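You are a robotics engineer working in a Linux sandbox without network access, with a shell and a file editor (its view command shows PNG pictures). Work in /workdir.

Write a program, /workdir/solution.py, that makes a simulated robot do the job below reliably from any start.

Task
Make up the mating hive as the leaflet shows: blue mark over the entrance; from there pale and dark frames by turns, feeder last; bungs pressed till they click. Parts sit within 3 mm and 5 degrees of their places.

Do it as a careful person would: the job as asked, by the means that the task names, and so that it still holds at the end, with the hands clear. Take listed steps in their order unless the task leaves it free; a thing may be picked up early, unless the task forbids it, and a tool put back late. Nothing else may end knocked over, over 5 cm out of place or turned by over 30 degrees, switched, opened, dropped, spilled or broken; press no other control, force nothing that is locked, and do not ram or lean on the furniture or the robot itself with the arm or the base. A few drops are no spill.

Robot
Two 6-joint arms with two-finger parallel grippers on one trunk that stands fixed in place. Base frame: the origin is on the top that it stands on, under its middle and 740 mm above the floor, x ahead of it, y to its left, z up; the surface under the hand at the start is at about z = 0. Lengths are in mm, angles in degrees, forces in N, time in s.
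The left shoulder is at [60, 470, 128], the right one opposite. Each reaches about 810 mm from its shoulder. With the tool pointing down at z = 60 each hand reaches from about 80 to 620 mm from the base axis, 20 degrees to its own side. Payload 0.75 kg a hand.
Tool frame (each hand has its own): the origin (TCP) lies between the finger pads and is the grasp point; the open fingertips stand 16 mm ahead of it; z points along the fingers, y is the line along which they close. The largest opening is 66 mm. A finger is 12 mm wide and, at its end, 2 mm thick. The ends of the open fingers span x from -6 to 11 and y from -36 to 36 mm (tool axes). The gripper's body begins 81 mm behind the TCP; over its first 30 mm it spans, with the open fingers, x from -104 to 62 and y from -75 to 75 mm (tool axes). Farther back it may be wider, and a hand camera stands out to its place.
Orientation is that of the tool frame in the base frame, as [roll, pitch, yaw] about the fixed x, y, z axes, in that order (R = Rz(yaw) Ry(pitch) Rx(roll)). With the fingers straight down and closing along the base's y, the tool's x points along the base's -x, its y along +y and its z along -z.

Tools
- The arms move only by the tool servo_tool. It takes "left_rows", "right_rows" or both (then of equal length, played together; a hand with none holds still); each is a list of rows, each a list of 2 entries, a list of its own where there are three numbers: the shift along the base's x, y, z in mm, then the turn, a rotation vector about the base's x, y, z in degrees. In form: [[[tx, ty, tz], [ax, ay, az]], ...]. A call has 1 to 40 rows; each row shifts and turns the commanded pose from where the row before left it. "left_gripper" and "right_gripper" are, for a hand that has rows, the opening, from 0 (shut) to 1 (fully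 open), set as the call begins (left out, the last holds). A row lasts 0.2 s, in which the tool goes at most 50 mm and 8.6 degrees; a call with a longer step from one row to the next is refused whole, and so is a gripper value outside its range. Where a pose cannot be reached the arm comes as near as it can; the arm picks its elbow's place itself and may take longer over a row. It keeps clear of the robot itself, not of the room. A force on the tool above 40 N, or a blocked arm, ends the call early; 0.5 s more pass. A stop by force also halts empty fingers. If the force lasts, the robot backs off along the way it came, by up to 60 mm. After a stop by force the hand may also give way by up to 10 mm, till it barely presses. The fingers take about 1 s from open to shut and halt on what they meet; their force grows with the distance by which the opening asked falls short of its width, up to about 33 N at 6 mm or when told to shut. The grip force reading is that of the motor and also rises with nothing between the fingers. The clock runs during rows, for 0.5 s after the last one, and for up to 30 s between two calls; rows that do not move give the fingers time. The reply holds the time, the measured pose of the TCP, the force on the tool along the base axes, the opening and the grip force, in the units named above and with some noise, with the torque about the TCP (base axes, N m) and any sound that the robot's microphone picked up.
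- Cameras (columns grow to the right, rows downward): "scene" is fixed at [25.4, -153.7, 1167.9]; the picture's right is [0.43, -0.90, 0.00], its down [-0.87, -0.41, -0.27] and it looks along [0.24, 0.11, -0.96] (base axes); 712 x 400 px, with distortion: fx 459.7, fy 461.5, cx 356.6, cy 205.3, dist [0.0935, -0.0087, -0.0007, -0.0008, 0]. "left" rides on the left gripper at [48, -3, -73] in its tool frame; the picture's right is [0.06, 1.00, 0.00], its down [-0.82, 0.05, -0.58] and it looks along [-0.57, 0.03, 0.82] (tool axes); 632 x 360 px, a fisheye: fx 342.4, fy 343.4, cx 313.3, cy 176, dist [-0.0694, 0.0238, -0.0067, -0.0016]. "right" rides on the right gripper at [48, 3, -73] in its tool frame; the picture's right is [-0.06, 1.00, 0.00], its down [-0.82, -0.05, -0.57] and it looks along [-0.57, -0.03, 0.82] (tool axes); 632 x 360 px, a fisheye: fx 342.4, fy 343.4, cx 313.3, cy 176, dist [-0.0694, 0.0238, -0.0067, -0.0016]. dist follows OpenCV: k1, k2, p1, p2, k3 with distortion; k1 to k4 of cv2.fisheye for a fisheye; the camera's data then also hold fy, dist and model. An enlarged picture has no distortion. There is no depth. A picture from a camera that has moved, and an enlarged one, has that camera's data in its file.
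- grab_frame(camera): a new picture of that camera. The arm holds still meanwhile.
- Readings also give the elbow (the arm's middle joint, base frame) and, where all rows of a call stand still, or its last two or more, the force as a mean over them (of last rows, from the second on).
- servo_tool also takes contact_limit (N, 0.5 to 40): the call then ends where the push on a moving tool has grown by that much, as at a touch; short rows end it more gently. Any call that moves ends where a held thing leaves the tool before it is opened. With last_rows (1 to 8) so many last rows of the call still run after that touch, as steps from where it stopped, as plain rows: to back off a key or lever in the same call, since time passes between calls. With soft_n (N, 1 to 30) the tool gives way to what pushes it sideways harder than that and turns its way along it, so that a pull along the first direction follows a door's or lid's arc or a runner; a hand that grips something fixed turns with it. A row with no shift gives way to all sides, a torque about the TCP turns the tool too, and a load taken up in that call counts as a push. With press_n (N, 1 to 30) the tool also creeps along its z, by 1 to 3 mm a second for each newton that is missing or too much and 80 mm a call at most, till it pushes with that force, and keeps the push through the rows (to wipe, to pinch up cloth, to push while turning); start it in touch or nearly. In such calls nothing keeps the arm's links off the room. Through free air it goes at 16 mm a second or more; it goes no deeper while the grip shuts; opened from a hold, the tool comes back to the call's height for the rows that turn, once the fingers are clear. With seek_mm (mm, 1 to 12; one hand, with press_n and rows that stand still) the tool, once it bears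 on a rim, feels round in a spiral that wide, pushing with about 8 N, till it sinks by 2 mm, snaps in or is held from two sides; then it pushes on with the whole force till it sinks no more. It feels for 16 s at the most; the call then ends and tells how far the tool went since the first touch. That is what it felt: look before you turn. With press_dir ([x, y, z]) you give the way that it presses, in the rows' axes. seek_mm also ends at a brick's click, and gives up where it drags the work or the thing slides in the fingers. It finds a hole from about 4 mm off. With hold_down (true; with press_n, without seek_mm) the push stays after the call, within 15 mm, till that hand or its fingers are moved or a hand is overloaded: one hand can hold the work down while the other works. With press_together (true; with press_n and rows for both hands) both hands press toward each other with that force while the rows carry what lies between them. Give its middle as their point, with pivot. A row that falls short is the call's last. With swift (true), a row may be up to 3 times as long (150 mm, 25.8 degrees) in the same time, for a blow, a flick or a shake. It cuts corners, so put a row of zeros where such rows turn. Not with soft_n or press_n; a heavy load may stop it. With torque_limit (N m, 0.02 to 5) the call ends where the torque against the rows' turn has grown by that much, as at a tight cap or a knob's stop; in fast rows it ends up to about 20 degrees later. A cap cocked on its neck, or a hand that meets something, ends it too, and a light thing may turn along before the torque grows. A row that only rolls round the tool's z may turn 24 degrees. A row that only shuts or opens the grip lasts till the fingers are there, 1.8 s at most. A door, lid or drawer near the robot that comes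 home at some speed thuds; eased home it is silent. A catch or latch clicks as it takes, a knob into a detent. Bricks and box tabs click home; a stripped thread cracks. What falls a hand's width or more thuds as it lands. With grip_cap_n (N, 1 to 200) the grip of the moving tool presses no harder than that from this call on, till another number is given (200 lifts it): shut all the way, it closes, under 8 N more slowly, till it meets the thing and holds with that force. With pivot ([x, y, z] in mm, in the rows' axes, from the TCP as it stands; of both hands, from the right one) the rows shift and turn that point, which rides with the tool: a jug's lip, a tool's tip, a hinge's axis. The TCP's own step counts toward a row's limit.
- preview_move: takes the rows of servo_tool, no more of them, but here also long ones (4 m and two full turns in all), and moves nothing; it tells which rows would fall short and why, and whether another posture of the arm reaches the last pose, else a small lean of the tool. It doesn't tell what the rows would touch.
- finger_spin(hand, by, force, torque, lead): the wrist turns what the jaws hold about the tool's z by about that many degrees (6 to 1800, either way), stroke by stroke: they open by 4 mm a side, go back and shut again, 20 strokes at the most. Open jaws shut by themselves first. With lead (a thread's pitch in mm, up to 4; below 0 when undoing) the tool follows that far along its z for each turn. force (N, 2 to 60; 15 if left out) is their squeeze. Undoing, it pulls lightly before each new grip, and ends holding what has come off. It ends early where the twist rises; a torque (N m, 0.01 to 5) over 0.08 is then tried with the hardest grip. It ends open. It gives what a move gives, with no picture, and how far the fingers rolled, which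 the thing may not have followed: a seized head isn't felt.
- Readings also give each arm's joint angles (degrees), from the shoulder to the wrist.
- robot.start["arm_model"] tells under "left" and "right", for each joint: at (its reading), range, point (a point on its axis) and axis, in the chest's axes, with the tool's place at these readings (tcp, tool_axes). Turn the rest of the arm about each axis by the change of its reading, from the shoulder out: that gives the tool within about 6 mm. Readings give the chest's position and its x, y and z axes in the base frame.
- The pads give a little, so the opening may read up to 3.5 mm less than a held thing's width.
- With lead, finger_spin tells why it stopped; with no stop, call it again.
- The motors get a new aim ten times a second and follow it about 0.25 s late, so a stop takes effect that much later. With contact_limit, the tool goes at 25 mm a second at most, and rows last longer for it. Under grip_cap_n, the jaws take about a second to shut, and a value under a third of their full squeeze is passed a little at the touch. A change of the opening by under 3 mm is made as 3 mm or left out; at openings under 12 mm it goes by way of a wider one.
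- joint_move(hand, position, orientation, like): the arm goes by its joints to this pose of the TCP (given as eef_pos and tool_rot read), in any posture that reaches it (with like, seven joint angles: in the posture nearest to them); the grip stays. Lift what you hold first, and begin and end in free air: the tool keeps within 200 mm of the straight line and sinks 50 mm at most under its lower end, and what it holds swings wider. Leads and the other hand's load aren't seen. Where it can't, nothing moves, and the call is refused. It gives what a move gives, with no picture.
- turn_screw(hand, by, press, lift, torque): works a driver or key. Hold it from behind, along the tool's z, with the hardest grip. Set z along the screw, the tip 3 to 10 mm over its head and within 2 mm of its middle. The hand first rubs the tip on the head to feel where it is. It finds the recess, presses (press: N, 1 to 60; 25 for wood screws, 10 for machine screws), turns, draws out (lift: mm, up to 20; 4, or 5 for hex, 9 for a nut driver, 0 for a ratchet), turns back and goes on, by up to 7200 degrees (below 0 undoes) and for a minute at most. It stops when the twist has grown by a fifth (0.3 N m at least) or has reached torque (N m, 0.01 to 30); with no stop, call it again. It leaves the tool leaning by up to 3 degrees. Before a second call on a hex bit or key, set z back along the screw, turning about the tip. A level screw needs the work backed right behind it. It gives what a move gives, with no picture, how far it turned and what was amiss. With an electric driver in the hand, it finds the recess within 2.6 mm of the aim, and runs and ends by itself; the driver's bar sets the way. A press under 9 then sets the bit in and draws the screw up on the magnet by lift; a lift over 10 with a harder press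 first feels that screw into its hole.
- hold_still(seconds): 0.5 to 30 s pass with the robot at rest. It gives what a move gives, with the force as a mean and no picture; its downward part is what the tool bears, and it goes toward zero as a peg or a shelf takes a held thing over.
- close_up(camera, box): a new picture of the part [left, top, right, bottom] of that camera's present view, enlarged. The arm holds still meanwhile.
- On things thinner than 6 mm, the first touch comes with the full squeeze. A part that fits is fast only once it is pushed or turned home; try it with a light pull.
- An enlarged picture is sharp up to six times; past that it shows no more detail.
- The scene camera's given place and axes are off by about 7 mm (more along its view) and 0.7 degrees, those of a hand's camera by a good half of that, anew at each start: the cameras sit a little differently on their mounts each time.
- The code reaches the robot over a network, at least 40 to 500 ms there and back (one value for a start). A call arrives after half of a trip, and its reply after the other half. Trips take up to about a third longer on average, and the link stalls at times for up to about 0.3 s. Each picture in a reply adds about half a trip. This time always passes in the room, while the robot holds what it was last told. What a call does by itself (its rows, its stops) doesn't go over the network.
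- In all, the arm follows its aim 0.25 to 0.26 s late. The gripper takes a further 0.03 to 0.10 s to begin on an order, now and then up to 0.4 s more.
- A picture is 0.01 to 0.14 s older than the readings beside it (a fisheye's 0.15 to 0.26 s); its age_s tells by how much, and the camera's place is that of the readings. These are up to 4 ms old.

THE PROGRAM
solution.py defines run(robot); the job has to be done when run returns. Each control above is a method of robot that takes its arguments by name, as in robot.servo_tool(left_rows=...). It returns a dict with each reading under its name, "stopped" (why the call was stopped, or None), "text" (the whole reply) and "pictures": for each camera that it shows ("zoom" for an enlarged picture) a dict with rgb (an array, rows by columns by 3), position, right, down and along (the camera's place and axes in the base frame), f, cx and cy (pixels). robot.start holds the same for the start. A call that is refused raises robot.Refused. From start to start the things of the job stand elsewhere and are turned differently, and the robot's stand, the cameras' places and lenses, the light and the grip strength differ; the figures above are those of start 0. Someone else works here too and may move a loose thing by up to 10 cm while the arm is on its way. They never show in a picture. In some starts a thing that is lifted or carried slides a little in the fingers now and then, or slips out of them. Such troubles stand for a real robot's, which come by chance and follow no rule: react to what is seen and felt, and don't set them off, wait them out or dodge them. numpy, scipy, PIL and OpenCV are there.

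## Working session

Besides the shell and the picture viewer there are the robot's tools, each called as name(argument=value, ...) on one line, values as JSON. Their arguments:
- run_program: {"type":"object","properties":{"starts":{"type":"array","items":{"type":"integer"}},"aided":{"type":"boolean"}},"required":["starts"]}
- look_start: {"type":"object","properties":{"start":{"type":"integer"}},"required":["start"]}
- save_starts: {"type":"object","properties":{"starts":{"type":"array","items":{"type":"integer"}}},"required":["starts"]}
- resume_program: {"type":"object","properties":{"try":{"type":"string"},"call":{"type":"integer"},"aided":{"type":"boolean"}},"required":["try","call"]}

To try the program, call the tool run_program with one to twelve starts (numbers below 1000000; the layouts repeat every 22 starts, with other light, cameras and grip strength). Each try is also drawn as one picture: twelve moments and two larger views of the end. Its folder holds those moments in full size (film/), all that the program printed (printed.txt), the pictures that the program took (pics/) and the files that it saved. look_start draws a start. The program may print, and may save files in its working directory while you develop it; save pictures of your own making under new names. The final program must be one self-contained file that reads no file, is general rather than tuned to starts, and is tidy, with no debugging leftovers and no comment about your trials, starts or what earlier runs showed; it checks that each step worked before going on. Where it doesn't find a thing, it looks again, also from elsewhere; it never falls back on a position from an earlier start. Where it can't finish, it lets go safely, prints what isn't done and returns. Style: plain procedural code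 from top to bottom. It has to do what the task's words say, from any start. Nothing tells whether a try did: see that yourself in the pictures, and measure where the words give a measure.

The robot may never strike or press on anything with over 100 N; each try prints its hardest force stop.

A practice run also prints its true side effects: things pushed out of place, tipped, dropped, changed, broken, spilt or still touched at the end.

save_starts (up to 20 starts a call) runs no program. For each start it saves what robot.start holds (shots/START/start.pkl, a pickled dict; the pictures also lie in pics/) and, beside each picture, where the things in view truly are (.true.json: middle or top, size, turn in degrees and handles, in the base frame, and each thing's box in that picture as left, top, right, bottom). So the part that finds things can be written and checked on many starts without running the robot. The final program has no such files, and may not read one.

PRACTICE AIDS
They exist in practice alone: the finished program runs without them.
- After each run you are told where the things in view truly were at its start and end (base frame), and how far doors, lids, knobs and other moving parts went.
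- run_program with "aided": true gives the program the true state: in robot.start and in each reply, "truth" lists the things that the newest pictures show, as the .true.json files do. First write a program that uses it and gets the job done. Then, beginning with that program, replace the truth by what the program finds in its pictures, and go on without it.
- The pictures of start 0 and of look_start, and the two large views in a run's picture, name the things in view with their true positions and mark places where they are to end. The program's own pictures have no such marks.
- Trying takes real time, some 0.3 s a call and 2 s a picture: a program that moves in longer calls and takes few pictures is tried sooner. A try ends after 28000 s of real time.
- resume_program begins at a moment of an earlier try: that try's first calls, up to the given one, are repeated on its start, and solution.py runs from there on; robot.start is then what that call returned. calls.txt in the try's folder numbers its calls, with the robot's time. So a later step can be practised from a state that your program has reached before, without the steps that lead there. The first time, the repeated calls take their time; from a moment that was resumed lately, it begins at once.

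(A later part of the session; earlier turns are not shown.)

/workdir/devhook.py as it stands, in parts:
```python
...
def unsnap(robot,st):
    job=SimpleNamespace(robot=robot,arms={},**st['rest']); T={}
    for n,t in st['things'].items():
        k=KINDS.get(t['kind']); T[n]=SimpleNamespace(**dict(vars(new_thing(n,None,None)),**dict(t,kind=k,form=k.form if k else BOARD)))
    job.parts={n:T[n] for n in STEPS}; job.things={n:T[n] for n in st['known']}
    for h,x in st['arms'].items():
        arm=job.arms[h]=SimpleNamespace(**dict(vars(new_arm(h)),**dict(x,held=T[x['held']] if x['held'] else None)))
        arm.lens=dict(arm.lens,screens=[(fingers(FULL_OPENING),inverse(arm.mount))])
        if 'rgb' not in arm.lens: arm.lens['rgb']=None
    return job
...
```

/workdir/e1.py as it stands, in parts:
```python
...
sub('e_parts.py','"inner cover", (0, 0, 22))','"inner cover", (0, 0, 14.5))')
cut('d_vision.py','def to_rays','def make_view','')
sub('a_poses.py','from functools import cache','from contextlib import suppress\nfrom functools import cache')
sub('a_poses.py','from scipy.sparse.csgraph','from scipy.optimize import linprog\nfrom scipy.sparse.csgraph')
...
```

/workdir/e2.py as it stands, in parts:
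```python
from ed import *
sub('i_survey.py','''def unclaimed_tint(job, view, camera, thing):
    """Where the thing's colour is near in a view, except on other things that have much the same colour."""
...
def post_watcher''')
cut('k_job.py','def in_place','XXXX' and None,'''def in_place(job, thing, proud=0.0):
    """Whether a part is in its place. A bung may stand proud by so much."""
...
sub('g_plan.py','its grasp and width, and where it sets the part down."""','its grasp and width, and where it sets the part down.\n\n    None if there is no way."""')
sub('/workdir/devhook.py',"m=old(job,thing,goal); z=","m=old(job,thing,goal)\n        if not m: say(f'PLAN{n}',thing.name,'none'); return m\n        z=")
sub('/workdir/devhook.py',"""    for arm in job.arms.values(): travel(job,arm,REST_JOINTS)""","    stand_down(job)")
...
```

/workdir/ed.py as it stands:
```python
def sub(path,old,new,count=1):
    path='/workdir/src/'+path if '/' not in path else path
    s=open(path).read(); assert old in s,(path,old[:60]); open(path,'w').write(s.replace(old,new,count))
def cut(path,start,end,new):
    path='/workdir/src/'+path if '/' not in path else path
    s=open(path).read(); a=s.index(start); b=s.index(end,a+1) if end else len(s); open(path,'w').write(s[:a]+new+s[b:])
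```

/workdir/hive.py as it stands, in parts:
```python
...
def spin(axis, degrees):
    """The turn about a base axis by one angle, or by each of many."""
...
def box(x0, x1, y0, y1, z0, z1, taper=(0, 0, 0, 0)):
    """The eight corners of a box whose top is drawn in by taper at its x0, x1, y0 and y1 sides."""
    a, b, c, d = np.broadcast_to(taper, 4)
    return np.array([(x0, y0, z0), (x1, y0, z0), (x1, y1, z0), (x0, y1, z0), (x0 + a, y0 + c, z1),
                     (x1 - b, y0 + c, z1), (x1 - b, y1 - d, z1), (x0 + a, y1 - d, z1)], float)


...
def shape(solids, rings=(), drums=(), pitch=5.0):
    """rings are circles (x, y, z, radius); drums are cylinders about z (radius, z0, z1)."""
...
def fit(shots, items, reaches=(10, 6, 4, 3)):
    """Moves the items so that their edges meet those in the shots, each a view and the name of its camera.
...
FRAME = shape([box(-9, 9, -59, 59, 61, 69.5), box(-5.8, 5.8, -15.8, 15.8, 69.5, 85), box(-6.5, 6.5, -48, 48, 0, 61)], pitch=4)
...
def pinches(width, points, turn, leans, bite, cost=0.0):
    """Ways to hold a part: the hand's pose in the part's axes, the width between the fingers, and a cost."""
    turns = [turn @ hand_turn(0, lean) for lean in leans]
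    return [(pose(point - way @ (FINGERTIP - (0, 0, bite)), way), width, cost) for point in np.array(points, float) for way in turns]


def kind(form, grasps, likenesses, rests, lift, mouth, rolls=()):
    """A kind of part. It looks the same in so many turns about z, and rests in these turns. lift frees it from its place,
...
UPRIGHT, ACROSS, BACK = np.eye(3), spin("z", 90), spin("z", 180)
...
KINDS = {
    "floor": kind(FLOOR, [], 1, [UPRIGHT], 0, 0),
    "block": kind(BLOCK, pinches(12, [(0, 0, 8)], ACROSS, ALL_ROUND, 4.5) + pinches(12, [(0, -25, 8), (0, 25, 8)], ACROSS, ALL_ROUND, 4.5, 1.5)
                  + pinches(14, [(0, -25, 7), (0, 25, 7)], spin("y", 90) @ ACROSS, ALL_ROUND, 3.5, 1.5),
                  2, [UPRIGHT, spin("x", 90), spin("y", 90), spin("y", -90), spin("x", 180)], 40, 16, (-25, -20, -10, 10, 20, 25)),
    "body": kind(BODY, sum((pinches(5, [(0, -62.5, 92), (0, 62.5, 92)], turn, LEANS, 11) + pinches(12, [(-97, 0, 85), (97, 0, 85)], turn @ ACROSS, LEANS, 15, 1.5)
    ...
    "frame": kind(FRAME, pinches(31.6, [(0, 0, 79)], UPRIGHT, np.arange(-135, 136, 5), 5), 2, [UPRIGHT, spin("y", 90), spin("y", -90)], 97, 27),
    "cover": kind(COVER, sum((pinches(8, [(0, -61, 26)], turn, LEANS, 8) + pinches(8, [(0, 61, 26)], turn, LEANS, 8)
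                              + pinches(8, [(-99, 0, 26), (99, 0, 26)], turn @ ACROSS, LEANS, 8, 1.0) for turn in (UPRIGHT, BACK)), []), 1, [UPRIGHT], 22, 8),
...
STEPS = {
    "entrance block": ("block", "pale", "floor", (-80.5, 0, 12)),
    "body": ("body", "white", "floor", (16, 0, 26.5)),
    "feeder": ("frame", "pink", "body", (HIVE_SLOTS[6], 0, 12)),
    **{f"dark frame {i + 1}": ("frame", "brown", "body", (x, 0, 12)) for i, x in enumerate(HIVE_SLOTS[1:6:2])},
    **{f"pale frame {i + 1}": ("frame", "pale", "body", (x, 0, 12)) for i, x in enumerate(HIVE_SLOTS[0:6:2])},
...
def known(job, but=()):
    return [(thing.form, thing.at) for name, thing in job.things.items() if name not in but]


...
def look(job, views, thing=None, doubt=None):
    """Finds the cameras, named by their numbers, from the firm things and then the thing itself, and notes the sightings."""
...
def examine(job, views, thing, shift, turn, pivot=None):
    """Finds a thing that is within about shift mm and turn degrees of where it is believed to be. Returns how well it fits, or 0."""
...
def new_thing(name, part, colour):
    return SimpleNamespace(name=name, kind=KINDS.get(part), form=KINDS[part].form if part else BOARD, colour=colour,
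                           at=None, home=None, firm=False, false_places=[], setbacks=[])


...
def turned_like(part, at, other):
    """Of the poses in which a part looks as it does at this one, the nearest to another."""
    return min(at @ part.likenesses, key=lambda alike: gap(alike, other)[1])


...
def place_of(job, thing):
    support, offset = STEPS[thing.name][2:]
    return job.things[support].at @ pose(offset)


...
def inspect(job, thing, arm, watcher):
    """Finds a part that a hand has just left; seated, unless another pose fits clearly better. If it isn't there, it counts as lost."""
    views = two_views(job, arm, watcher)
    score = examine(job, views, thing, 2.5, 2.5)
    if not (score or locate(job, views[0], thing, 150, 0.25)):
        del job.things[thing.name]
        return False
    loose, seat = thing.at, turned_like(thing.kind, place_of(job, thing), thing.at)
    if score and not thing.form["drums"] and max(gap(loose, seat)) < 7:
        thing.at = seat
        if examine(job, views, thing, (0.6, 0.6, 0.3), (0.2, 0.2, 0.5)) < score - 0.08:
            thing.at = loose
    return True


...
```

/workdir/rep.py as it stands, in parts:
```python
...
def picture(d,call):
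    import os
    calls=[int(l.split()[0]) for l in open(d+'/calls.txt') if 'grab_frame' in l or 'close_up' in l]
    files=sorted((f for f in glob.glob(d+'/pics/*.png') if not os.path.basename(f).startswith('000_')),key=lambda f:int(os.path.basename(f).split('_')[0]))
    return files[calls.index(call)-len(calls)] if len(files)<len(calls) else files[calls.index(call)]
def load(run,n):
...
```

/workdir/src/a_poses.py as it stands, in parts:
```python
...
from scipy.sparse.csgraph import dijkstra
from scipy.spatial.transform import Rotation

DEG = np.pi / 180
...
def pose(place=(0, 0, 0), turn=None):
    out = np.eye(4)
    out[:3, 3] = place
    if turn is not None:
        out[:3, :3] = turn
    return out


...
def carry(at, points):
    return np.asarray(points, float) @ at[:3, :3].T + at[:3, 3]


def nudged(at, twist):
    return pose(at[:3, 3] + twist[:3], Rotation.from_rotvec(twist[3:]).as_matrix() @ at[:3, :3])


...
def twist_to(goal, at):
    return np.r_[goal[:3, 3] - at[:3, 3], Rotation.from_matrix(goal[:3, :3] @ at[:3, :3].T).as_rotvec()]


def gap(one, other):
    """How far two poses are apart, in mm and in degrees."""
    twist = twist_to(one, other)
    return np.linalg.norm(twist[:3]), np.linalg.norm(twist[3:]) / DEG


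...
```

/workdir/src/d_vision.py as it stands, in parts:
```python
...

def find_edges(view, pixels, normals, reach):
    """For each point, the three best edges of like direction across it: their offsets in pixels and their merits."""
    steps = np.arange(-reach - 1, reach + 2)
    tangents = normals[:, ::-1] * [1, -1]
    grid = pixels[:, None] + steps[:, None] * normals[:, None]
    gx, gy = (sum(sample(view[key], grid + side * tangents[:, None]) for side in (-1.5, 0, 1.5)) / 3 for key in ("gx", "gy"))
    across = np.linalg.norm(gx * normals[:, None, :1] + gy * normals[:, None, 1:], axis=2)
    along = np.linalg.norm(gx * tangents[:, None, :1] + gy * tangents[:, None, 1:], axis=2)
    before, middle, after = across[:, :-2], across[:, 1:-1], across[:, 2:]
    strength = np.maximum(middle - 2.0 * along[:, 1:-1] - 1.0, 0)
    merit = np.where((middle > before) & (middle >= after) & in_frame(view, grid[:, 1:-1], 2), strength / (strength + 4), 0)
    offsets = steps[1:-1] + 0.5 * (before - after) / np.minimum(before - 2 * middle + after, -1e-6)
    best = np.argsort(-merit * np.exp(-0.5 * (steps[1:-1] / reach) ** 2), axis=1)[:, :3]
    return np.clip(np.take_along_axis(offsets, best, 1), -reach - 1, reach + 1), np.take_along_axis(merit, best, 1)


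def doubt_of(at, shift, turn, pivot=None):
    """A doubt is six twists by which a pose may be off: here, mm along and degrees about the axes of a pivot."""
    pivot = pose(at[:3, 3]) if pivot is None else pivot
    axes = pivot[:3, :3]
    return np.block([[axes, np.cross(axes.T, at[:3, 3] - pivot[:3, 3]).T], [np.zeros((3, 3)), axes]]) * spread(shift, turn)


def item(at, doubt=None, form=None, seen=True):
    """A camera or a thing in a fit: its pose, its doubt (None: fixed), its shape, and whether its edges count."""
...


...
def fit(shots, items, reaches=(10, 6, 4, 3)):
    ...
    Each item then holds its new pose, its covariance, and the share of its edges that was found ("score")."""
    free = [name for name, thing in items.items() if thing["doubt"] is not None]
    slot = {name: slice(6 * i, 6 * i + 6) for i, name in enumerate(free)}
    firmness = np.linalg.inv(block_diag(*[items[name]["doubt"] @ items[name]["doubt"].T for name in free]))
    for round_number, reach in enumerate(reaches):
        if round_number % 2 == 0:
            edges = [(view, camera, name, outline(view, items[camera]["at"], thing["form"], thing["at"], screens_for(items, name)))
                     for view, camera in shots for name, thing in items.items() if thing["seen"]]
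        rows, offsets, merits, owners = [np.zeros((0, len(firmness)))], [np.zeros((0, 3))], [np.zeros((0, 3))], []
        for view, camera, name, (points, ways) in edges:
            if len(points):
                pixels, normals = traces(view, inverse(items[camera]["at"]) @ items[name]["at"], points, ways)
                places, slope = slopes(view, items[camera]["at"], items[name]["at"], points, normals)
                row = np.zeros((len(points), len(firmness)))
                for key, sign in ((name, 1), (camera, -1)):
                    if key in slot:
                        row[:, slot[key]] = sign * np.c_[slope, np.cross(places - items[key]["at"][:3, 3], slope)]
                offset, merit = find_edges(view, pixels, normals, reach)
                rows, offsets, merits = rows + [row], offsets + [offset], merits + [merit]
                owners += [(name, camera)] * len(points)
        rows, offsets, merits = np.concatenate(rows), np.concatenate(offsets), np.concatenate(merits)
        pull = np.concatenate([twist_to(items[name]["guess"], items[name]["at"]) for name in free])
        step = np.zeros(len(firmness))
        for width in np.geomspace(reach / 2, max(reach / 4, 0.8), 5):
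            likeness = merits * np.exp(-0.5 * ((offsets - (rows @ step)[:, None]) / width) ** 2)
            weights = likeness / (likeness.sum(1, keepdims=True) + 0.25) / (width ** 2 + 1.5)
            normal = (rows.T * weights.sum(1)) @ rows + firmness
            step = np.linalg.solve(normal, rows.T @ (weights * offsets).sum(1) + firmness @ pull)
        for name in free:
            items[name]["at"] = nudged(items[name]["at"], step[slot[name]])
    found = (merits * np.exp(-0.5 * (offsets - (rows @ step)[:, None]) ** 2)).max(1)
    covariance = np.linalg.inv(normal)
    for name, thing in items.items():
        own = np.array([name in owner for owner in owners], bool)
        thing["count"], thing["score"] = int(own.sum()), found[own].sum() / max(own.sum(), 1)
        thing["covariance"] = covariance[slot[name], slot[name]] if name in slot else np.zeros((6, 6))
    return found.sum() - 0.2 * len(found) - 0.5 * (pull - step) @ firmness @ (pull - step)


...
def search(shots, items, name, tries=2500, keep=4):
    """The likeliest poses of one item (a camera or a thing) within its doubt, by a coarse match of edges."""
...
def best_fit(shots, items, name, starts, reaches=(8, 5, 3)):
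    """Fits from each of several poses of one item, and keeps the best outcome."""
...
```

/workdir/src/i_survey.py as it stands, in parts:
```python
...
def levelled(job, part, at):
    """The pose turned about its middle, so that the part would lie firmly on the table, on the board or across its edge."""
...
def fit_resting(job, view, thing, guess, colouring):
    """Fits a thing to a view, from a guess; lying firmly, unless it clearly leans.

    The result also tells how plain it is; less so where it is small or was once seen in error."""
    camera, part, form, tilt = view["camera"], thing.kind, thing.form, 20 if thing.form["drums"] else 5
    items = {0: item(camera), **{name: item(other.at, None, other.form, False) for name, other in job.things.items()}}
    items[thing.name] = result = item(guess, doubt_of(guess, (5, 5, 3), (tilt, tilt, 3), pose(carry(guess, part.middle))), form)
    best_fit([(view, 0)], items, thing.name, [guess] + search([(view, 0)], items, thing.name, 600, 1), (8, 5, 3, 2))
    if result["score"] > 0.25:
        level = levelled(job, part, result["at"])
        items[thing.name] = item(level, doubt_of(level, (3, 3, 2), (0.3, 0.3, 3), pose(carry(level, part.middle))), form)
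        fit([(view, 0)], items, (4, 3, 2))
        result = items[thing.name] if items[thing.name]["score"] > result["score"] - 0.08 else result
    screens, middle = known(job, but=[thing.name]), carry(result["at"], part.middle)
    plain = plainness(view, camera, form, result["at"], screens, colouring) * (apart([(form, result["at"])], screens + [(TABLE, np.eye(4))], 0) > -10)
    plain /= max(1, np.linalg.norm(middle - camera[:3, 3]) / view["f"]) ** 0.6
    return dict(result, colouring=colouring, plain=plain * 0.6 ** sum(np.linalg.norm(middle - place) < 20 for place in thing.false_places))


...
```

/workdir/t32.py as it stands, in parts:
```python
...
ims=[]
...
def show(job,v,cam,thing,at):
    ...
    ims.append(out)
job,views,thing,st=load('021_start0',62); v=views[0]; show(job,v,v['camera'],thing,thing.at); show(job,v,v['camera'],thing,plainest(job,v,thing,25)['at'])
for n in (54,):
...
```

View /workdir/v/a.png

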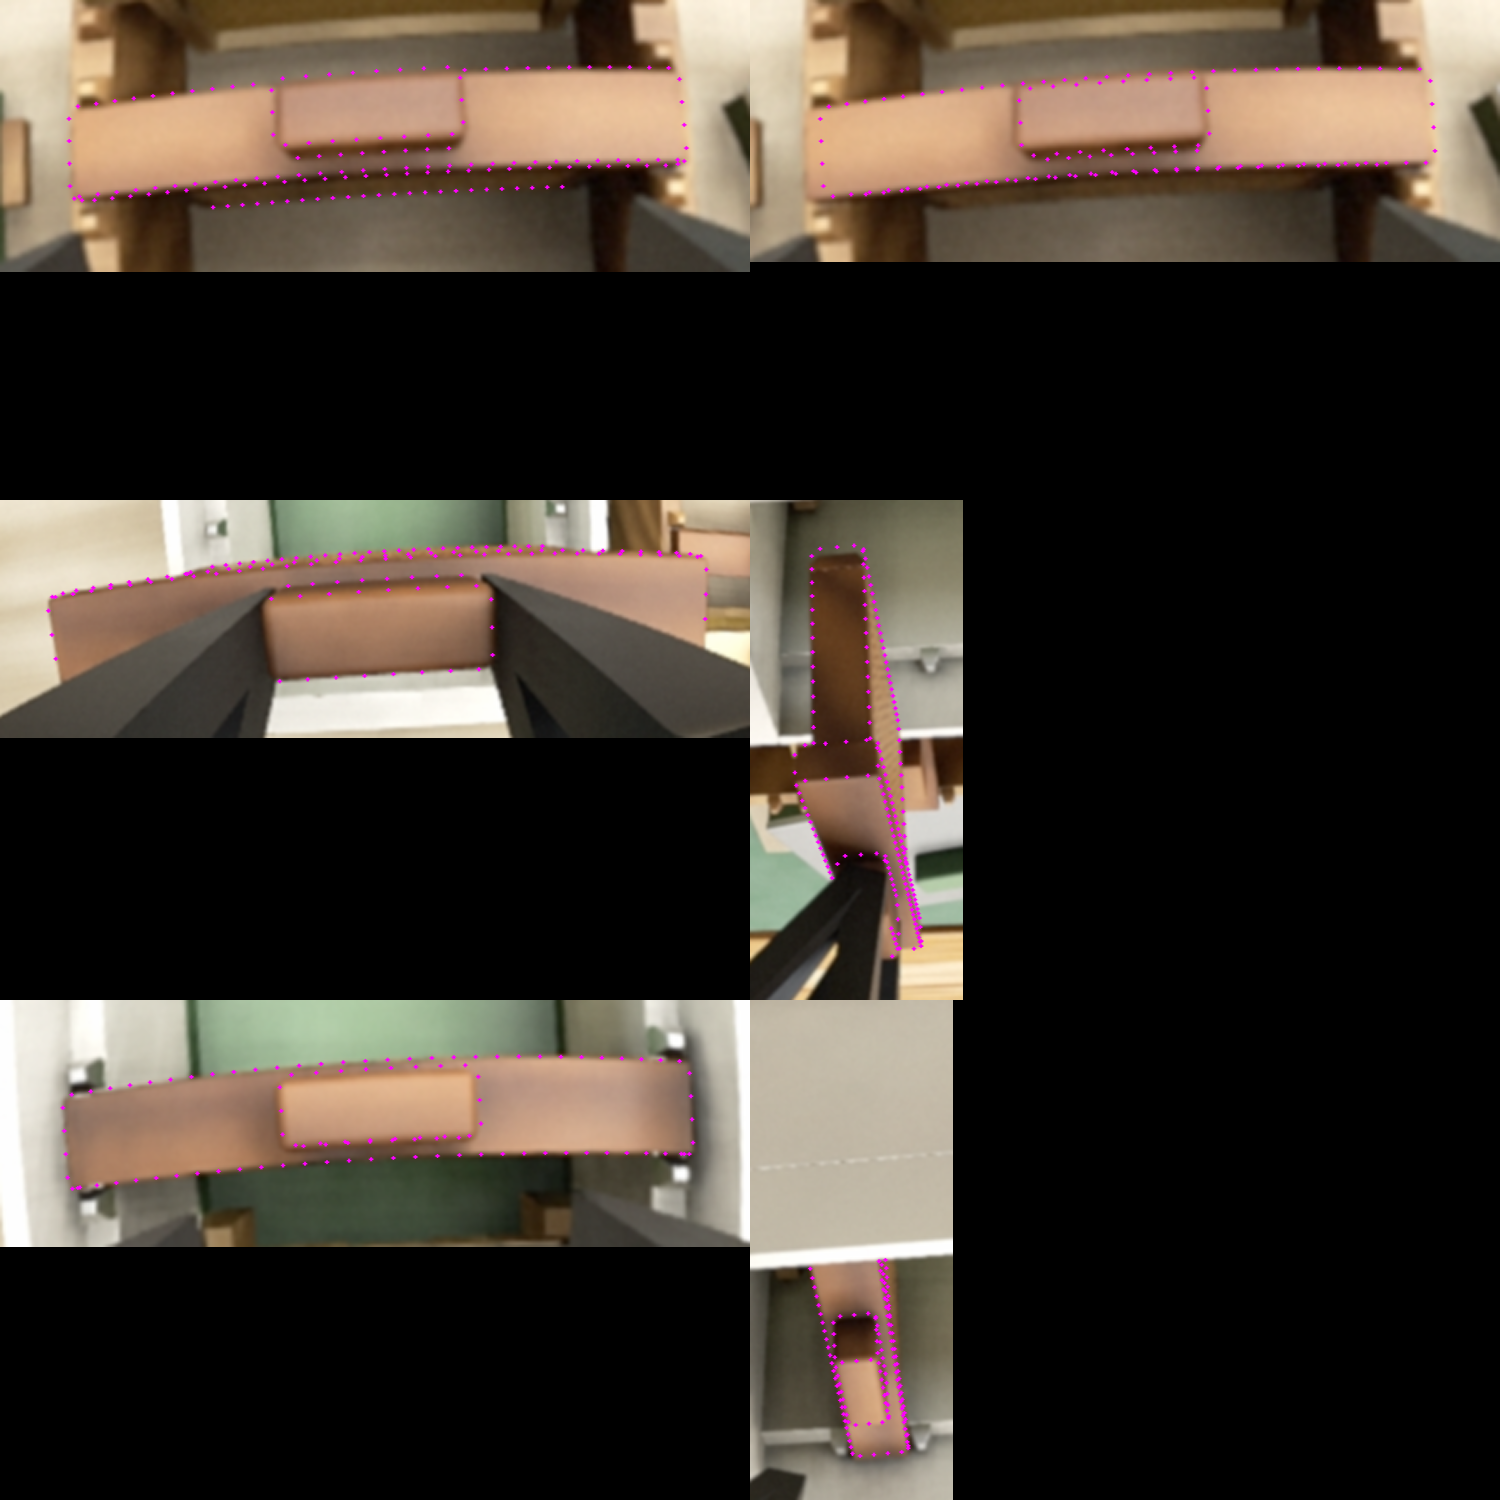

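```bash
cd /workdir && cat > t33.py <<'E'
# loose fits of just-placed parts vs their seats
from rep import *
import sys,time,re
np.set_printoptions(suppress=True)
E=[]
for run in sys.argv[1:]:
    L=open(glob.glob(f'runs/{run}*')[0]+'/log.txt').read().split('\n')
    for i,l in enumerate(L):
        if ' lower ' in l and i+1<len(L) and 'look' in L[i+1]:
            n=int(re.search(r'look(\d+)',L[i+1])[1]); job,views,thing,st=load(run,n)
            if any(a.held for a in job.arms.values()) or thing.form['drums'] or thing.name=='roof': continue
            seat=turned_like(thing.kind,place_of(job,thing),thing.at); M=pose(thing.kind.middle)
            if gap(seat,thing.at)[0]>10: continue
            t=time.time(); s=examine(job,views,thing,2.5,2.5); e=twist_to(thing.at@M,seat@M); t=time.time()-t; thing.at=seat
            s2=examine(job,views,thing,(.6,.6,.3),(.2,.2,.5)); e2=twist_to(thing.at@M,seat@M); E.append([*gap(nudged(np.eye(4),e),np.eye(4)),s-s2])
            print(n,thing.name,f'{s:.2f}',e[:3].round(1),(e[3:]/DEG).round(1),f'| {s2:.2f}',e2[:3].round(1),(e2[3:]/DEG).round(1),round(t,1))
print(np.mean(E,0).round(2),np.max(E,0).round(2))
E
timeout 280 python3 t33.py 021_start4 021_start0
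cat > e4.py <<'E'
from ed import *
sub('a_poses.py','from scipy.spatial.transform','from scipy.spatial import KDTree\nfrom scipy.spatial.transform')
sub('d_vision.py','''def find_edges(''','''def shares_of(points, ways, pixels, normals):
    """How much each edge point counts: half, where two edges fall together in the picture."""
    a, b = KDTree(pixels).query_pairs(7, output_type="ndarray").T
    together = (np.abs(((pixels[a] - pixels[b]) * normals[a]).sum(1)) < 2) & (np.abs((normals[a] * normals[b]).sum(1)) > 0.98)
    twins = together & (np.linalg.norm(np.cross(points[a] - points[b], ways[a]), axis=1) > 2)
    return np.where(np.isin(np.arange(len(points)), np.r_[a[twins], b[twins]]), 0.5, 1)


def find_edges(''')
sub('d_vision.py','''[np.zeros((0, 3))], [np.zeros((0, 3))], []
        for view''','''[np.zeros((0, 3))], [np.zeros((0, 3))], []
        shares = np.zeros(0)
        for view''')
sub('d_vision.py','''                owners += [(name, camera)] * len(points)
''','''                owners += [(name, camera)] * len(points)
                shares = np.r_[shares, shares_of(points, ways, pixels, normals)]
''')
sub('d_vision.py','weights = likeness / (likeness.sum','weights = shares[:, None] * likeness / (likeness.sum')
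sub('d_vision.py','found = (merits * np.exp','found = shares * (merits * np.exp')
sub('d_vision.py','found[own].sum() / max(own.sum(), 1)','found[own].sum() / max(shares[own].sum(), 1)')
sub('d_vision.py','0.2 * len(found)','0.2 * shares.sum()')
cut('i_survey.py','''    if result["score"] > 0.25:''','''    screens, middle = known''','''    if result["score"] > 0.25:
        starts = [levelled(job, part, at) for at in (result["at"], guess)]
        items[thing.name] = level = item(starts[0], doubt_of(starts[0], (4, 4, 2), (0.3, 0.3, 3), pose(carry(starts[0], part.middle))), form)
        best_fit([(view, 0)], items, thing.name, starts, (5, 3, 2))
        if level["score"] > result["score"] - 0.08 or gap(starts[0], result["at"])[1] < 8:
            result = level
''')
E
python3 e4.py; python3 build.py; timeout 280 python3 t33.py 021_start4 021_start0
```

```text
26 entrance block 0.86 [-1.1 -0.3  0.2] [-0.  5. -0.] | 0.77 [-0.5 -0.1  0. ] [-0.   0.  -0.1] 0.5
44 body 0.64 [-0.6  0.2 -0.4] [ 0. -0. -0.] | 0.64 [-0.5  0.1 -0.3] [ 0.1 -0.   0. ] 0.6
50 feeder 0.56 [ 2.1  0.7 -0.4] [0.6 1.3 0.8] | 0.52 [ 2.3  0.4 -0.1] [0.1 0.6 0.6] 0.6
56 dark frame 1 0.62 [-1.4  0.5 -0.6] [ 1.2  2.7 -0.1] | 0.56 [-0.1  0.5 -0.2] [ 0.   0.1 -0. ] 0.6
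62 dark frame 2 0.62 [-0.9 -1.  -0.2] [ 0.5  0.4 -0.2] | 0.61 [-0.7 -0.8 -0. ] [ 0.1  0.1 -0.2] 0.7
69 dark frame 3 0.61 [ 0.9 -0.3 -0. ] [ 0.5 -0.1  0.1] | 0.60 [ 0.8 -0.3  0. ] [ 0.1 -0.   0.1] 0.7
75 pale frame 1 0.67 [-0.2  0.1 -0.4] [-0.2  1.  -0.2] | 0.66 [ 0.2  0.1 -0.2] [-0.   0.1 -0.1] 0.7
81 pale frame 2 0.67 [-1.2 -1.4 -0.5] [0.  1.  0.2] | 0.65 [-0.5 -0.6 -0.1] [-0.  -0.   0.2] 0.7
87 pale frame 3 0.67 [-0.2 -0.6 -0.6] [-0.1 -0.2 -0.2] | 0.65 [-0.2 -0.4 -0.2] [-0.  -0.1 -0.2] 0.7
92 inner cover 0.79 [ 0.3 -0.6  0.9] [ 0.1 -0.  -0. ] | 0.79 [ 0.2 -0.5  0.5] [ 0.1 -0.1 -0. ] 0.6
36 entrance block 0.76 [-0.   0.6  1.1] [ 0.3 -0.6  0.1] | 0.77 [ 0.2 -0.5  0. ] [ 0.  -0.   0.1] 0.5
41 body 0.64 [-0.4  0.4 -0.3] [ 0. -0.  0.] | 0.64 [-0.4  0.3 -0.2] [0. 0. 0.] 0.5
47 feeder 0.55 [ 0.2 -0.4 -0.3] [0.6 1.3 1.4] | 0.50 [ 0.6 -0.4 -0.1] [0.1 0.4 1.2] 0.6
53 dark frame 1 0.55 [ 0.3 -0.5 -0.2] [ 0.1  0.3 -0. ] | 0.55 [ 0.4 -0.2 -0. ] [-0.   0.  -0.1] 0.6
59 dark frame 2 0.59 [-0.6 -1.1 -0.4] [-0.1  0.4 -0.3] | 0.58 [-0.4 -0.6 -0.1] [ 0.   0.1 -0.3] 0.6
65 dark frame 3 0.54 [-0.6 -1.4  0.2] [-0.4 -0.1 -0.1] | 0.53 [-0.6 -0.6  0. ] [ 0.1 -0.1 -0. ] 0.7
71 pale frame 1 0.64 [-2.2 -1.1 -0.5] [-0.2  1.2  0. ] | 0.63 [-1.5 -0.4 -0.1] [-0. -0.  0.] 0.7
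[1.23 1.08 0.02] [2.48 5.   0.08]
26 entrance block 0.87 [-1.1 -0.2  0.1] [-0.   4.7 -0.1] | 0.80 [-0.5 -0.1  0. ] [-0.   0.  -0.1] 0.4
44 body 0.65 [-0.6  0.2 -0.4] [ 0. -0.  0.] | 0.65 [-0.5  0.1 -0.3] [ 0.1 -0.   0. ] 0.6
50 feeder 0.56 [ 2.1  0.7 -0.4] [0.6 1.3 0.8] | 0.52 [ 2.3  0.4 -0.1] [0.1 0.6 0.6] 0.7
56 dark frame 1 0.60 [-0.3  0.5 -0.6] [ 1.1  0.6 -0. ] | 0.57 [-0.1  0.5 -0.2] [ 0.   0.1 -0. ] 0.7
62 dark frame 2 0.63 [-0.9 -1.  -0.2] [ 0.5  0.3 -0.2] | 0.61 [-0.7 -0.8 -0. ] [ 0.1  0.  -0.2] 0.7
69 dark frame 3 0.61 [ 0.9 -0.3 -0. ] [ 0.5 -0.1  0.1] | 0.60 [ 0.8 -0.3  0. ] [ 0.1 -0.   0.1] 0.7
75 pale frame 1 0.67 [ 0.   0.1 -0.5] [-0.1  0.7 -0.1] | 0.66 [ 0.3  0.1 -0.2] [-0.   0.1 -0.1] 0.7
81 pale frame 2 0.68 [-0.7 -1.1 -0.5] [0.  0.2 0.2] | 0.66 [-0.5 -0.6 -0.1] [-0.  -0.   0.2] 0.7
87 pale frame 3 0.68 [-0.2 -0.6 -0.5] [-0.1 -0.1 -0.1] | 0.67 [-0.2 -0.4 -0.2] [-0.  -0.1 -0.1] 0.7
92 inner cover 0.79 [ 0.3 -0.6  0.9] [ 0.1 -0.  -0. ] | 0.79 [ 0.2 -0.5  0.6] [ 0.1 -0.1 -0. ] 0.7
36 entrance block 0.74 [-0.   0.6  1.1] [ 0.4 -0.5  0.1] | 0.74 [ 0.1 -0.5  0. ] [ 0.  -0.   0.1] 0.5
41 body 0.65 [-0.4  0.3 -0.3] [ 0. -0.  0.] | 0.65 [-0.4  0.3 -0.2] [0. 0. 0.] 0.6
47 feeder 0.55 [ 0.2 -0.4 -0.4] [0.6 1.3 1.4] | 0.50 [ 0.6 -0.4 -0.1] [0.1 0.4 1.2] 0.7
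53 dark frame 1 0.57 [ 0.4 -0.3 -0. ] [-0.1  0.2 -0.1] | 0.56 [ 0.4 -0.1 -0. ] [-0.   0.  -0.1] 0.6
59 dark frame 2 0.60 [-0.6 -1.1 -0.4] [-0.1  0.4 -0.3] | 0.59 [-0.4 -0.6 -0.1] [ 0.   0.1 -0.3] 0.7
65 dark frame 3 0.56 [-0.6 -1.4  0.2] [-0.4 -0.1 -0.1] | 0.55 [-0.6 -0.8  0. ] [ 0.  -0.1 -0. ] 0.7
71 pale frame 1 0.64 [-1.6 -1.1 -0.5] [-0.2  0.2  0.1] | 0.63 [-1.4 -0.4 -0.1] [-0.  -0.1  0.1] 0.7
[1.11 0.84 0.01] [2.25 4.66 0.06]
```

```bash
cd /workdir && python3 - <<'E'
s=open('t32.py').read()
s=s[:s.index("job,views,thing,st=load('021_start0',62)")]+'''
for run,n in (('021_start4',48),('021_start4',50),('021_start0',47)):
    job,views,thing,st=load(run,n); it=look(job,views,thing,st['doubt'])
    for i,v in enumerate(views): show(job,v,it[i]['at'],thing,it[thing.name]['at'])
cv2.imwrite('v/a.png',np.hstack([np.vstack([im[:330] for im in ims[0::2]]+[np.zeros((10,750,3),np.uint8)]),np.vstack([np.hstack([im[:,:375] for im in ims[1:5:2]]),ims[5]])]))
'''
open('t32b.py','w').write(s)
E
timeout 100 python3 t32b.py
```

```text
(no output)
```

View /workdir/v/a.png

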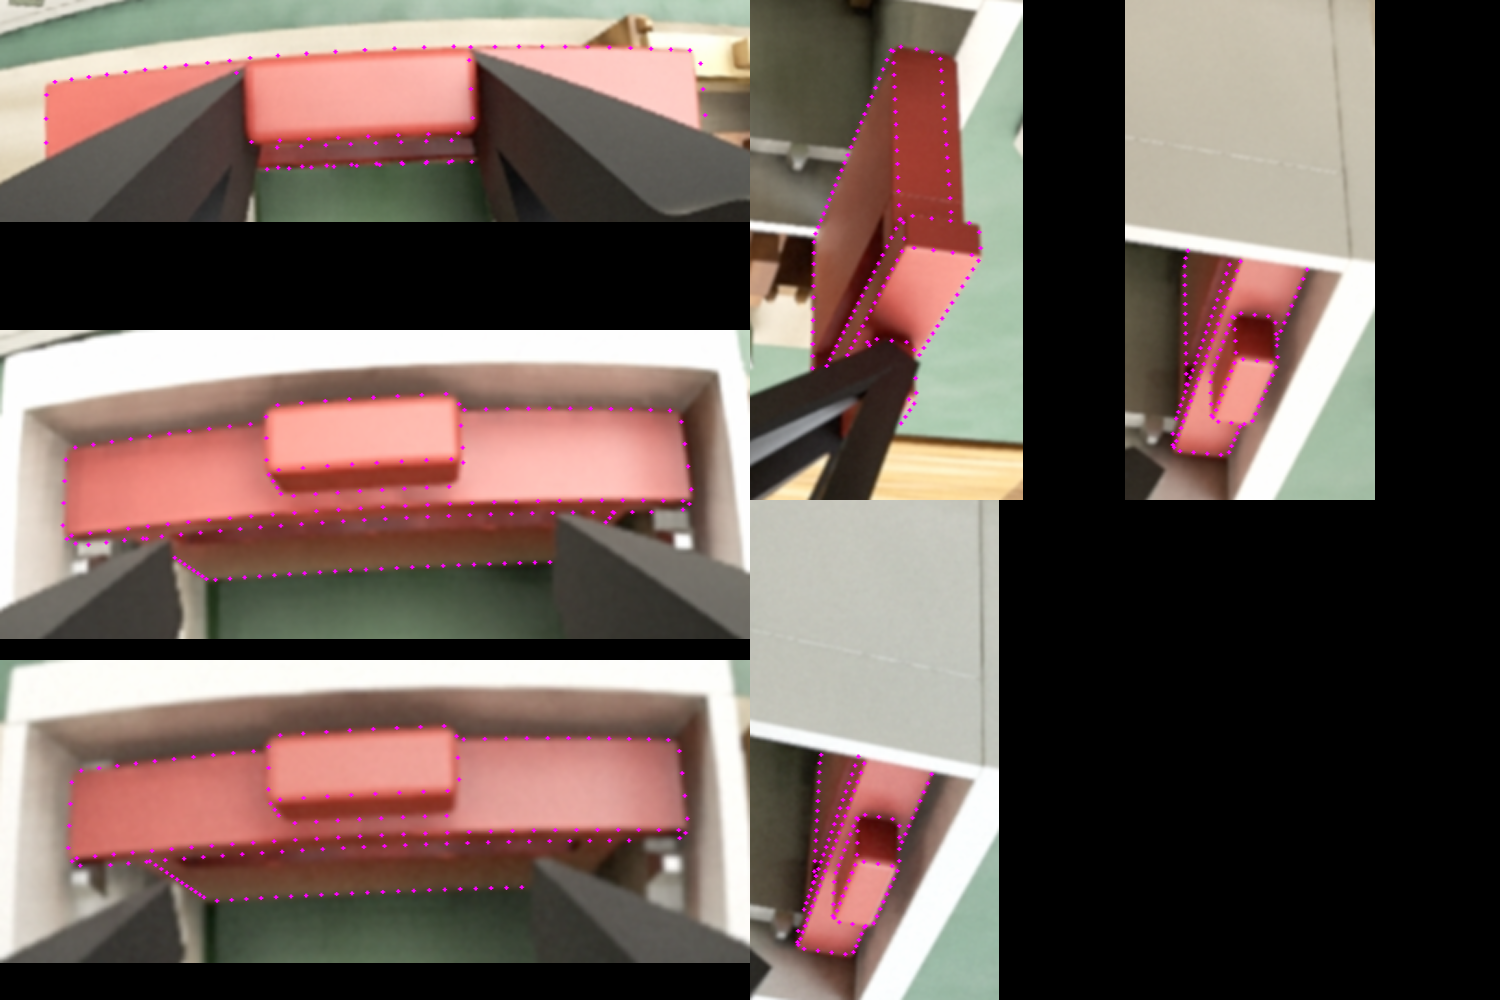

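```bash
cd /workdir && cat > t34.py <<'E'
from rep import *
import sys,re
def form(p): return shape([box(-p[3],p[3],-p[4],p[4],61,p[5]),box(-p[6],p[6],-p[7],p[7],p[5],p[8]),box(-p[0],p[0],-p[1],p[1],p[2],61)],pitch=4)
for who in ('feeder','dark frame','pale frame'):
    cases=[]
    for run in ('021_start4','021_start0'):
        for l in open(f'runs/{run}/log.txt'):
            m=re.search(r'look(\d+) \S+ \S+ [lr]:.*\| '+who,l)
            if m and len(cases)<(6 if run=='021_start4' else 10):
                job,views,thing,st=load(run,int(m[1])); it=look(job,views,thing,st['doubt']); cases.append((views,it,thing.name))
    def val(p):
        F=form(p); tot=0
        for views,it,name in cases:
            items={k:(item(t['at'],None,t['form'],False) if k!=name else item(t['at'],doubt_of(t['at'],2,2),F)) for k,t in it.items()}
            fit([(v,i) for i,v in enumerate(views)],items,(4,3,2)); tot+=items[name]['score']
        return tot/len(cases)
    p=np.array([6.5,48,0,9,59,69.5,5.8,15.8,85]); print(who,len(cases),round(val(p),3))
    for i,steps in [(0,np.arange(-1,3.1,.5)),(1,np.arange(-3,3.1,1)),(2,np.arange(-2,2.1,1))]+[(i,np.arange(-.6,.61,.3)) for i in range(3,9)]:
        vs=[val(p+np.eye(9)[i]*s) for s in steps]; p[i]+=steps[np.argmax(vs)]; print('  ',i,p[i].round(1),np.round(vs,3))
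E
timeout 550 python3 t34.py
```

```text
feeder 6 0.535
   0 9.0 [0.52 0.53 0.54 0.54 0.54 0.55 0.56 0.58 0.51]
   1 48.0 [0.54 0.56 0.57 0.58 0.57 0.56 0.55]
   2 2.0 [0.56 0.56 0.58 0.58 0.59]
   3 8.7 [0.53 0.61 0.59 0.51 0.48]
   4 59.0 [0.6  0.6  0.61 0.61 0.61]
   5 69.8 [0.6  0.61 0.61 0.61 0.6 ]
   6 5.5 [0.61 0.62 0.61 0.58 0.56]
   7 15.5 [0.62 0.62 0.62 0.61 0.6 ]
   8 85.6 [0.62 0.62 0.62 0.62 0.62]
dark frame 10 0.573
   0 7.0 [0.54 0.55 0.57 0.59 0.58 0.57 0.55 0.54 0.49]
   1 47.0 [0.59 0.59 0.59 0.59 0.59 0.58 0.57]
   2 2.0 [0.58 0.59 0.59 0.59 0.6 ]
   3 9.0 [0.54 0.6  0.6  0.53 0.48]
   4 59.0 [0.59 0.59 0.6  0.6  0.59]
   5 69.5 [0.59 0.59 0.6  0.59 0.59]
   6 5.8 [0.58 0.59 0.6  0.57 0.55]
   7 15.5 [0.6  0.6  0.6  0.59 0.59]
   8 84.7 [0.6 0.6 0.6 0.6 0.6]
pale frame 9 0.578
   0 7.0 [0.54 0.55 0.58 0.58 0.56 0.55 0.53 0.51 0.47]
   1 48.0 [0.56 0.56 0.57 0.58 0.57 0.56 0.56]
   2 2.0 [0.57 0.57 0.58 0.58 0.59]
   3 9.0 [0.5  0.56 0.59 0.56 0.51]
   4 59.0 [0.58 0.58 0.59 0.59 0.58]
   5 69.8 [0.58 0.59 0.59 0.59 0.58]
   6 5.8 [0.55 0.58 0.59 0.56 0.54]
   7 15.5 [0.59 0.59 0.59 0.59 0.58]
   8 84.7 [0.59 0.59 0.59 0.59 0.59]
```

```bash
cd /workdir && grep -n "FRAME" src/*.py devhook.py | cut -c1-170
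```

```text
src/e_parts.py:18:FRAME = shape([box(-9, 9, -59, 59, 61, 69.5), box(-5.8, 5.8, -15.8, 15.8, 69.5, 85), box(-6.5, 6.5, -48, 48, 0, 61)], pitch=4)
src/e_parts.py:82:    "frame": kind(FRAME, pinches(31.6, [(0, 0, 79)], UPRIGHT, np.arange(-135, 136, 5), 5), 2, [UPRIGHT, spin("y", 90), spin("y", -90)], 97, 27),
src/g_plan.py:111:    if thing.form is FRAME:
src/g_plan.py:186:            if apart([(thing.form, shifted(place, (0, 0, 9)))], obstacles(job, but=[thing.name]), 9) < (0 if thing.form is FRAME else 8):
src/i_survey.py:215:    taken = [at for form, at in known(job, but=[thing.name]) if form is FRAME]
src/i_survey.py:216:    return [at for at in hung if thing.form is FRAME and all(gap(at, other)[0] > 12 for other in taken)]
src/i_survey.py:232:                     **{("frame", x): item(at @ pose((x, RACK_Y, 12.5)), None, FRAME) for x in RACK_SLOTS}}
src/i_survey.py:251:    sights = [in_sight(view, camera, carry(at, bar), [(FRAME, other) for other in hung]) for at in hung]
src/i_survey.py:259:        frames = [thing for thing in job.parts.values() if thing.form is FRAME]
src/i_survey.py:270:    frames = [thing for thing in job.parts.values() if thing.form is FRAME]
src/i_survey.py:273:    waiting = [thing for thing in missing(job, things) if thing.form is not FRAME or thing.at is not None or least < 0.3]
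devhook.py:93:        old(job,view); say('rack',''.join(t.name[0] for t in sorted((t for t in job.things.values() if t.form is FRAME),key=lambda t:t.at[0,3])))
```

```bash
cd /workdir && cat > e5.py <<'E'
from ed import *
cut('e_parts.py','FRAME = shape','COVER =','''FRAME, FEEDER = (shape([box(-8.85, 8.85, -59, 59, 61, 69.6), box(-5.7, 5.7, -15.6, 15.6, 69.6, 85), box(-half, half, -48, 48, 2, 61)], pitch=4)
                 for half in (6.9, 8.8))
''')
cut('e_parts.py','    "frame": kind(FRAME','    "cover": kind','''    **{name: kind(form, pinches(31.6, [(0, 0, 79)], UPRIGHT, np.arange(-135, 136, 5), 5), 2, [UPRIGHT, spin("y", 90), spin("y", -90)], 97, 27)
       for name, form in (("frame", FRAME), ("feeder", FEEDER))},
''')
sub('e_parts.py','"feeder": ("frame",','"feeder": ("feeder",')
sub('g_plan.py','if thing.form is FRAME:','if thing.hangs:')
sub('g_plan.py','0 if thing.form is FRAME else','0 if thing.hangs else')
sub('i_survey.py','taken = [at for form, at in known(job, but=[thing.name]) if form is FRAME]','taken = [other.at for other in job.things.values() if other.hangs and other is not thing]')
sub('i_survey.py','if thing.form is FRAME and all','if thing.hangs and all')
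sub('i_survey.py','if thing.form is FRAME]','if thing.hangs]',2)
sub('i_survey.py','if thing.form is not FRAME or','if not thing.hangs or')
sub('i_survey.py','colour=colour,\n                           at=None','colour=colour,\n                           hangs=part in ("frame", "feeder"), at=None')
sub('k_job.py','< score - 0.08','< score - 0.12')
sub('/workdir/devhook.py','if t.form is FRAME','if t.hangs')
sub('/workdir/devhook.py',"k=KINDS.get(t['kind']); T[n]=SimpleNamespace(**dict(vars(new_thing(n,None,None)),","k=KINDS.get(STEPS[n][0] if n in STEPS else t['kind']); T[n]=SimpleNamespace(**dict(vars(new_thing(n,STEPS[n][0] if n in STEPS else None,None)),")
E
python3 e5.py; python3 build.py; python3 undef.py hive.py | grep -v "unused local"; cat devworld.py; (timeout 500 python3 t23.py 1 4 5 12 18 > v/o1.txt 2>&1 &) ; timeout 200 python3 t31.py 021_start4 021_start0 | sed 's/OLD.*NEW//' 
```

```text
unused globals ['run']
# things from the saved truth (practice only)
from hive import *
from truth import truth
import numpy as np
def new_thing(name,kind,at,form=None,firm=False):
    k=KINDS.get(kind); return SimpleNamespace(name=name,kind=k,form=form or k.form,at=at,home=at,firm=firm)
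def world(s,T=None):
    T=T or truth(s); out={}
    c=lambda n:np.array(T[n]['centre'])
    b=c('hive work board')*(1,1,0) if 'hive work board' in T else np.array([375,0,0.])
    out['board']=new_thing('board',None,pose(b),BOARD,True); out['floor']=new_thing('floor',None,pose(b+(-1,0,9)),FLOOR,True)
    for name,kind,tn in(('block','block','entrance block'),('body','body','hive body'),('cover','cover','hive inner cover'),('roof','roof','hive roof'),('big bung','big bung','feed bung'),('small bung','small bung','queen cell bung')):
        if tn not in T: continue
        t=T[tn]; R=spin('z',t['yaw']+90)
        if name=='block': R=R@(spin('y',90) if t['tilt']>45 else spin('x',t['tilt']*np.sign(R[0,1])))
        if 'bung' in name: R=R@spin('y',t['tilt'])
        out[name]=new_thing(name,kind,pose(c(tn)-R@KINDS[kind].middle,R))
    n={'dark':0,'pale':0}
    for x,col in zip(RACK_SLOTS,'dark pale dark feeder pale dark pale'.split()):
        name=col if col=='feeder' else f'{col} frame {n[col]+1}'; n[col]=n.get(col,0)+1
        out[name]=new_thing(name,'frame',pose(b+(x,RACK_Y,12.5)))
    return out
21 entrance block 25  0.49 153/0.69 mid[237.2 128.7  16.8] up[-0.01  0.    1.  ] 0.7
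24 entrance block 25  0.56 69/0.81 mid[237.5 127.5  14.7] up[0. 0. 1.] 0.5
29 entrance block 25  0.64 87/0.88 mid[282.8 -45.6  27.7] up[ 0. -0.  1.] 0.6
32 entrance block 25  0.61 105/0.89 mid[282.8 -45.7  27.8] up[ 0. -0.  1.] 0.7
35 entrance block 25  0.59 96/0.78 mid[282.4 -32.8  28.2] up[ 0. -0.  1.] 0.7
38 entrance block 25  0.62 68/0.92 mid[282.5 -46.3  28.4] up[-0. -0.  1.] 0.5
42 body 25  0.33 346/0.50 mid[392.8 129.4  59.9] up[0. 0. 1.] 0.7
47 feeder 25  0.46 142/0.74 mid[ 365.5 -221.    56.5] up[ 0. -0.  1.] 0.4
53 dark frame 1 25  0.50 90/0.59 mid[ 240.3 -221.9   56.6] up[-0.  0.  1.] 0.3
59 dark frame 2 25  0.59 132/0.60 mid[ 324.7 -221.1   56.8] up[0. 0. 1.] 0.4
65 dark frame 3 25  0.59 149/0.67 mid[ 450.1 -220.2   56.5] up[ 0. -0.  1.] 0.4
72 pale frame 1 25  0.30 154/0.66 mid[ 282.  -221.7   55.7] up[0. 0. 1.] 0.4
78 pale frame 2 25  0.51 90/0.72 mid[ 408.4 -220.8   56. ] up[0. 0. 1.] 0.3
84 pale frame 3 25  0.57 154/0.66 mid[ 492.7 -220.3   55.6] up[0. 0. 1.] 0.4
90 inner cover 25  0.59 158/0.83 mid[394.2 341.7  27.9] up[0. 0. 1.] 0.5
95 yellow bung 25  0.74 46/0.84 mid[185.8 283.5  10.6] up[0. 0. 1.] 0.6
100 red bung 25  0.64 56/0.78 mid[212.3 386.2  19.7] up[-0.01 -0.03  1.  ] 0.6
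105 roof 25  0.80 93/0.83 mid[ 354.7 -430.4   33.3] up[ 0. -0.  1.] 0.2
110 roof 25  0.50 93/0.82 mid[377.9 -46.9 167.7] up[-0.  0.  1.] 0.2
111 roof 150  0.50 93/0.82 mid[377.9 -46.9 167.7] up[-0.  0.  1.] 0.5
150 roof 25  0.00 72/0.03 mid[ 519.4 -208.8   32.9] up[ 0.   -0.01  1.  ] 0.1
151 roof 150  0.01 113/0.20 mid[ 484.  -126.9   31.4] up[-0.  0.  1.] 0.3
21 entrance block 25  0.76 145/0.88 mid[218.8 176.4  15.5] up[-0.   -0.14  0.99] 0.7
24 entrance block 25  0.64 112/0.87 mid[218.9 175.9  16.2] up[ 0.   -0.14  0.99] 0.7
34 entrance block 25  0.66 78/0.91 mid[166.5 -47.2   8.6] up[-0. -0.  1.] 0.7
39 body 25  0.36 316/0.53 mid[413.1 130.3  59.5] up[-0. -0.  1.] 0.6
44 feeder 25  0.41 130/0.69 mid[ 388.4 -220.8   56.8] up[0. 0. 1.] 0.4
50 dark frame 1 25  0.46 130/0.53 mid[ 261.2 -221.8   56.9] up[0. 0. 1.] 0.4
56 dark frame 2 25  0.55 90/0.62 mid[ 344.9 -220.5   57.7] up[ 0. -0.  1.] 0.3
62 dark frame 3 25  0.39 147/0.57 mid[ 471.5 -220.4   55.5] up[0. 0. 1.] 0.4
68 pale frame 1 25  0.24 159/0.60 mid[ 303.3 -221.6   56. ] up[0. 0. 1.] 0.4
74 pale frame 1 25  0.07 61/0.50 mid[334.4 -45.4  62.8] up[0. 0. 1.] 0.4
75 pale frame 1 150  0.09 192/0.45 mid[451.9 -39.3 144.8] up[-0.99  0.02 -0.16] 1.2
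```

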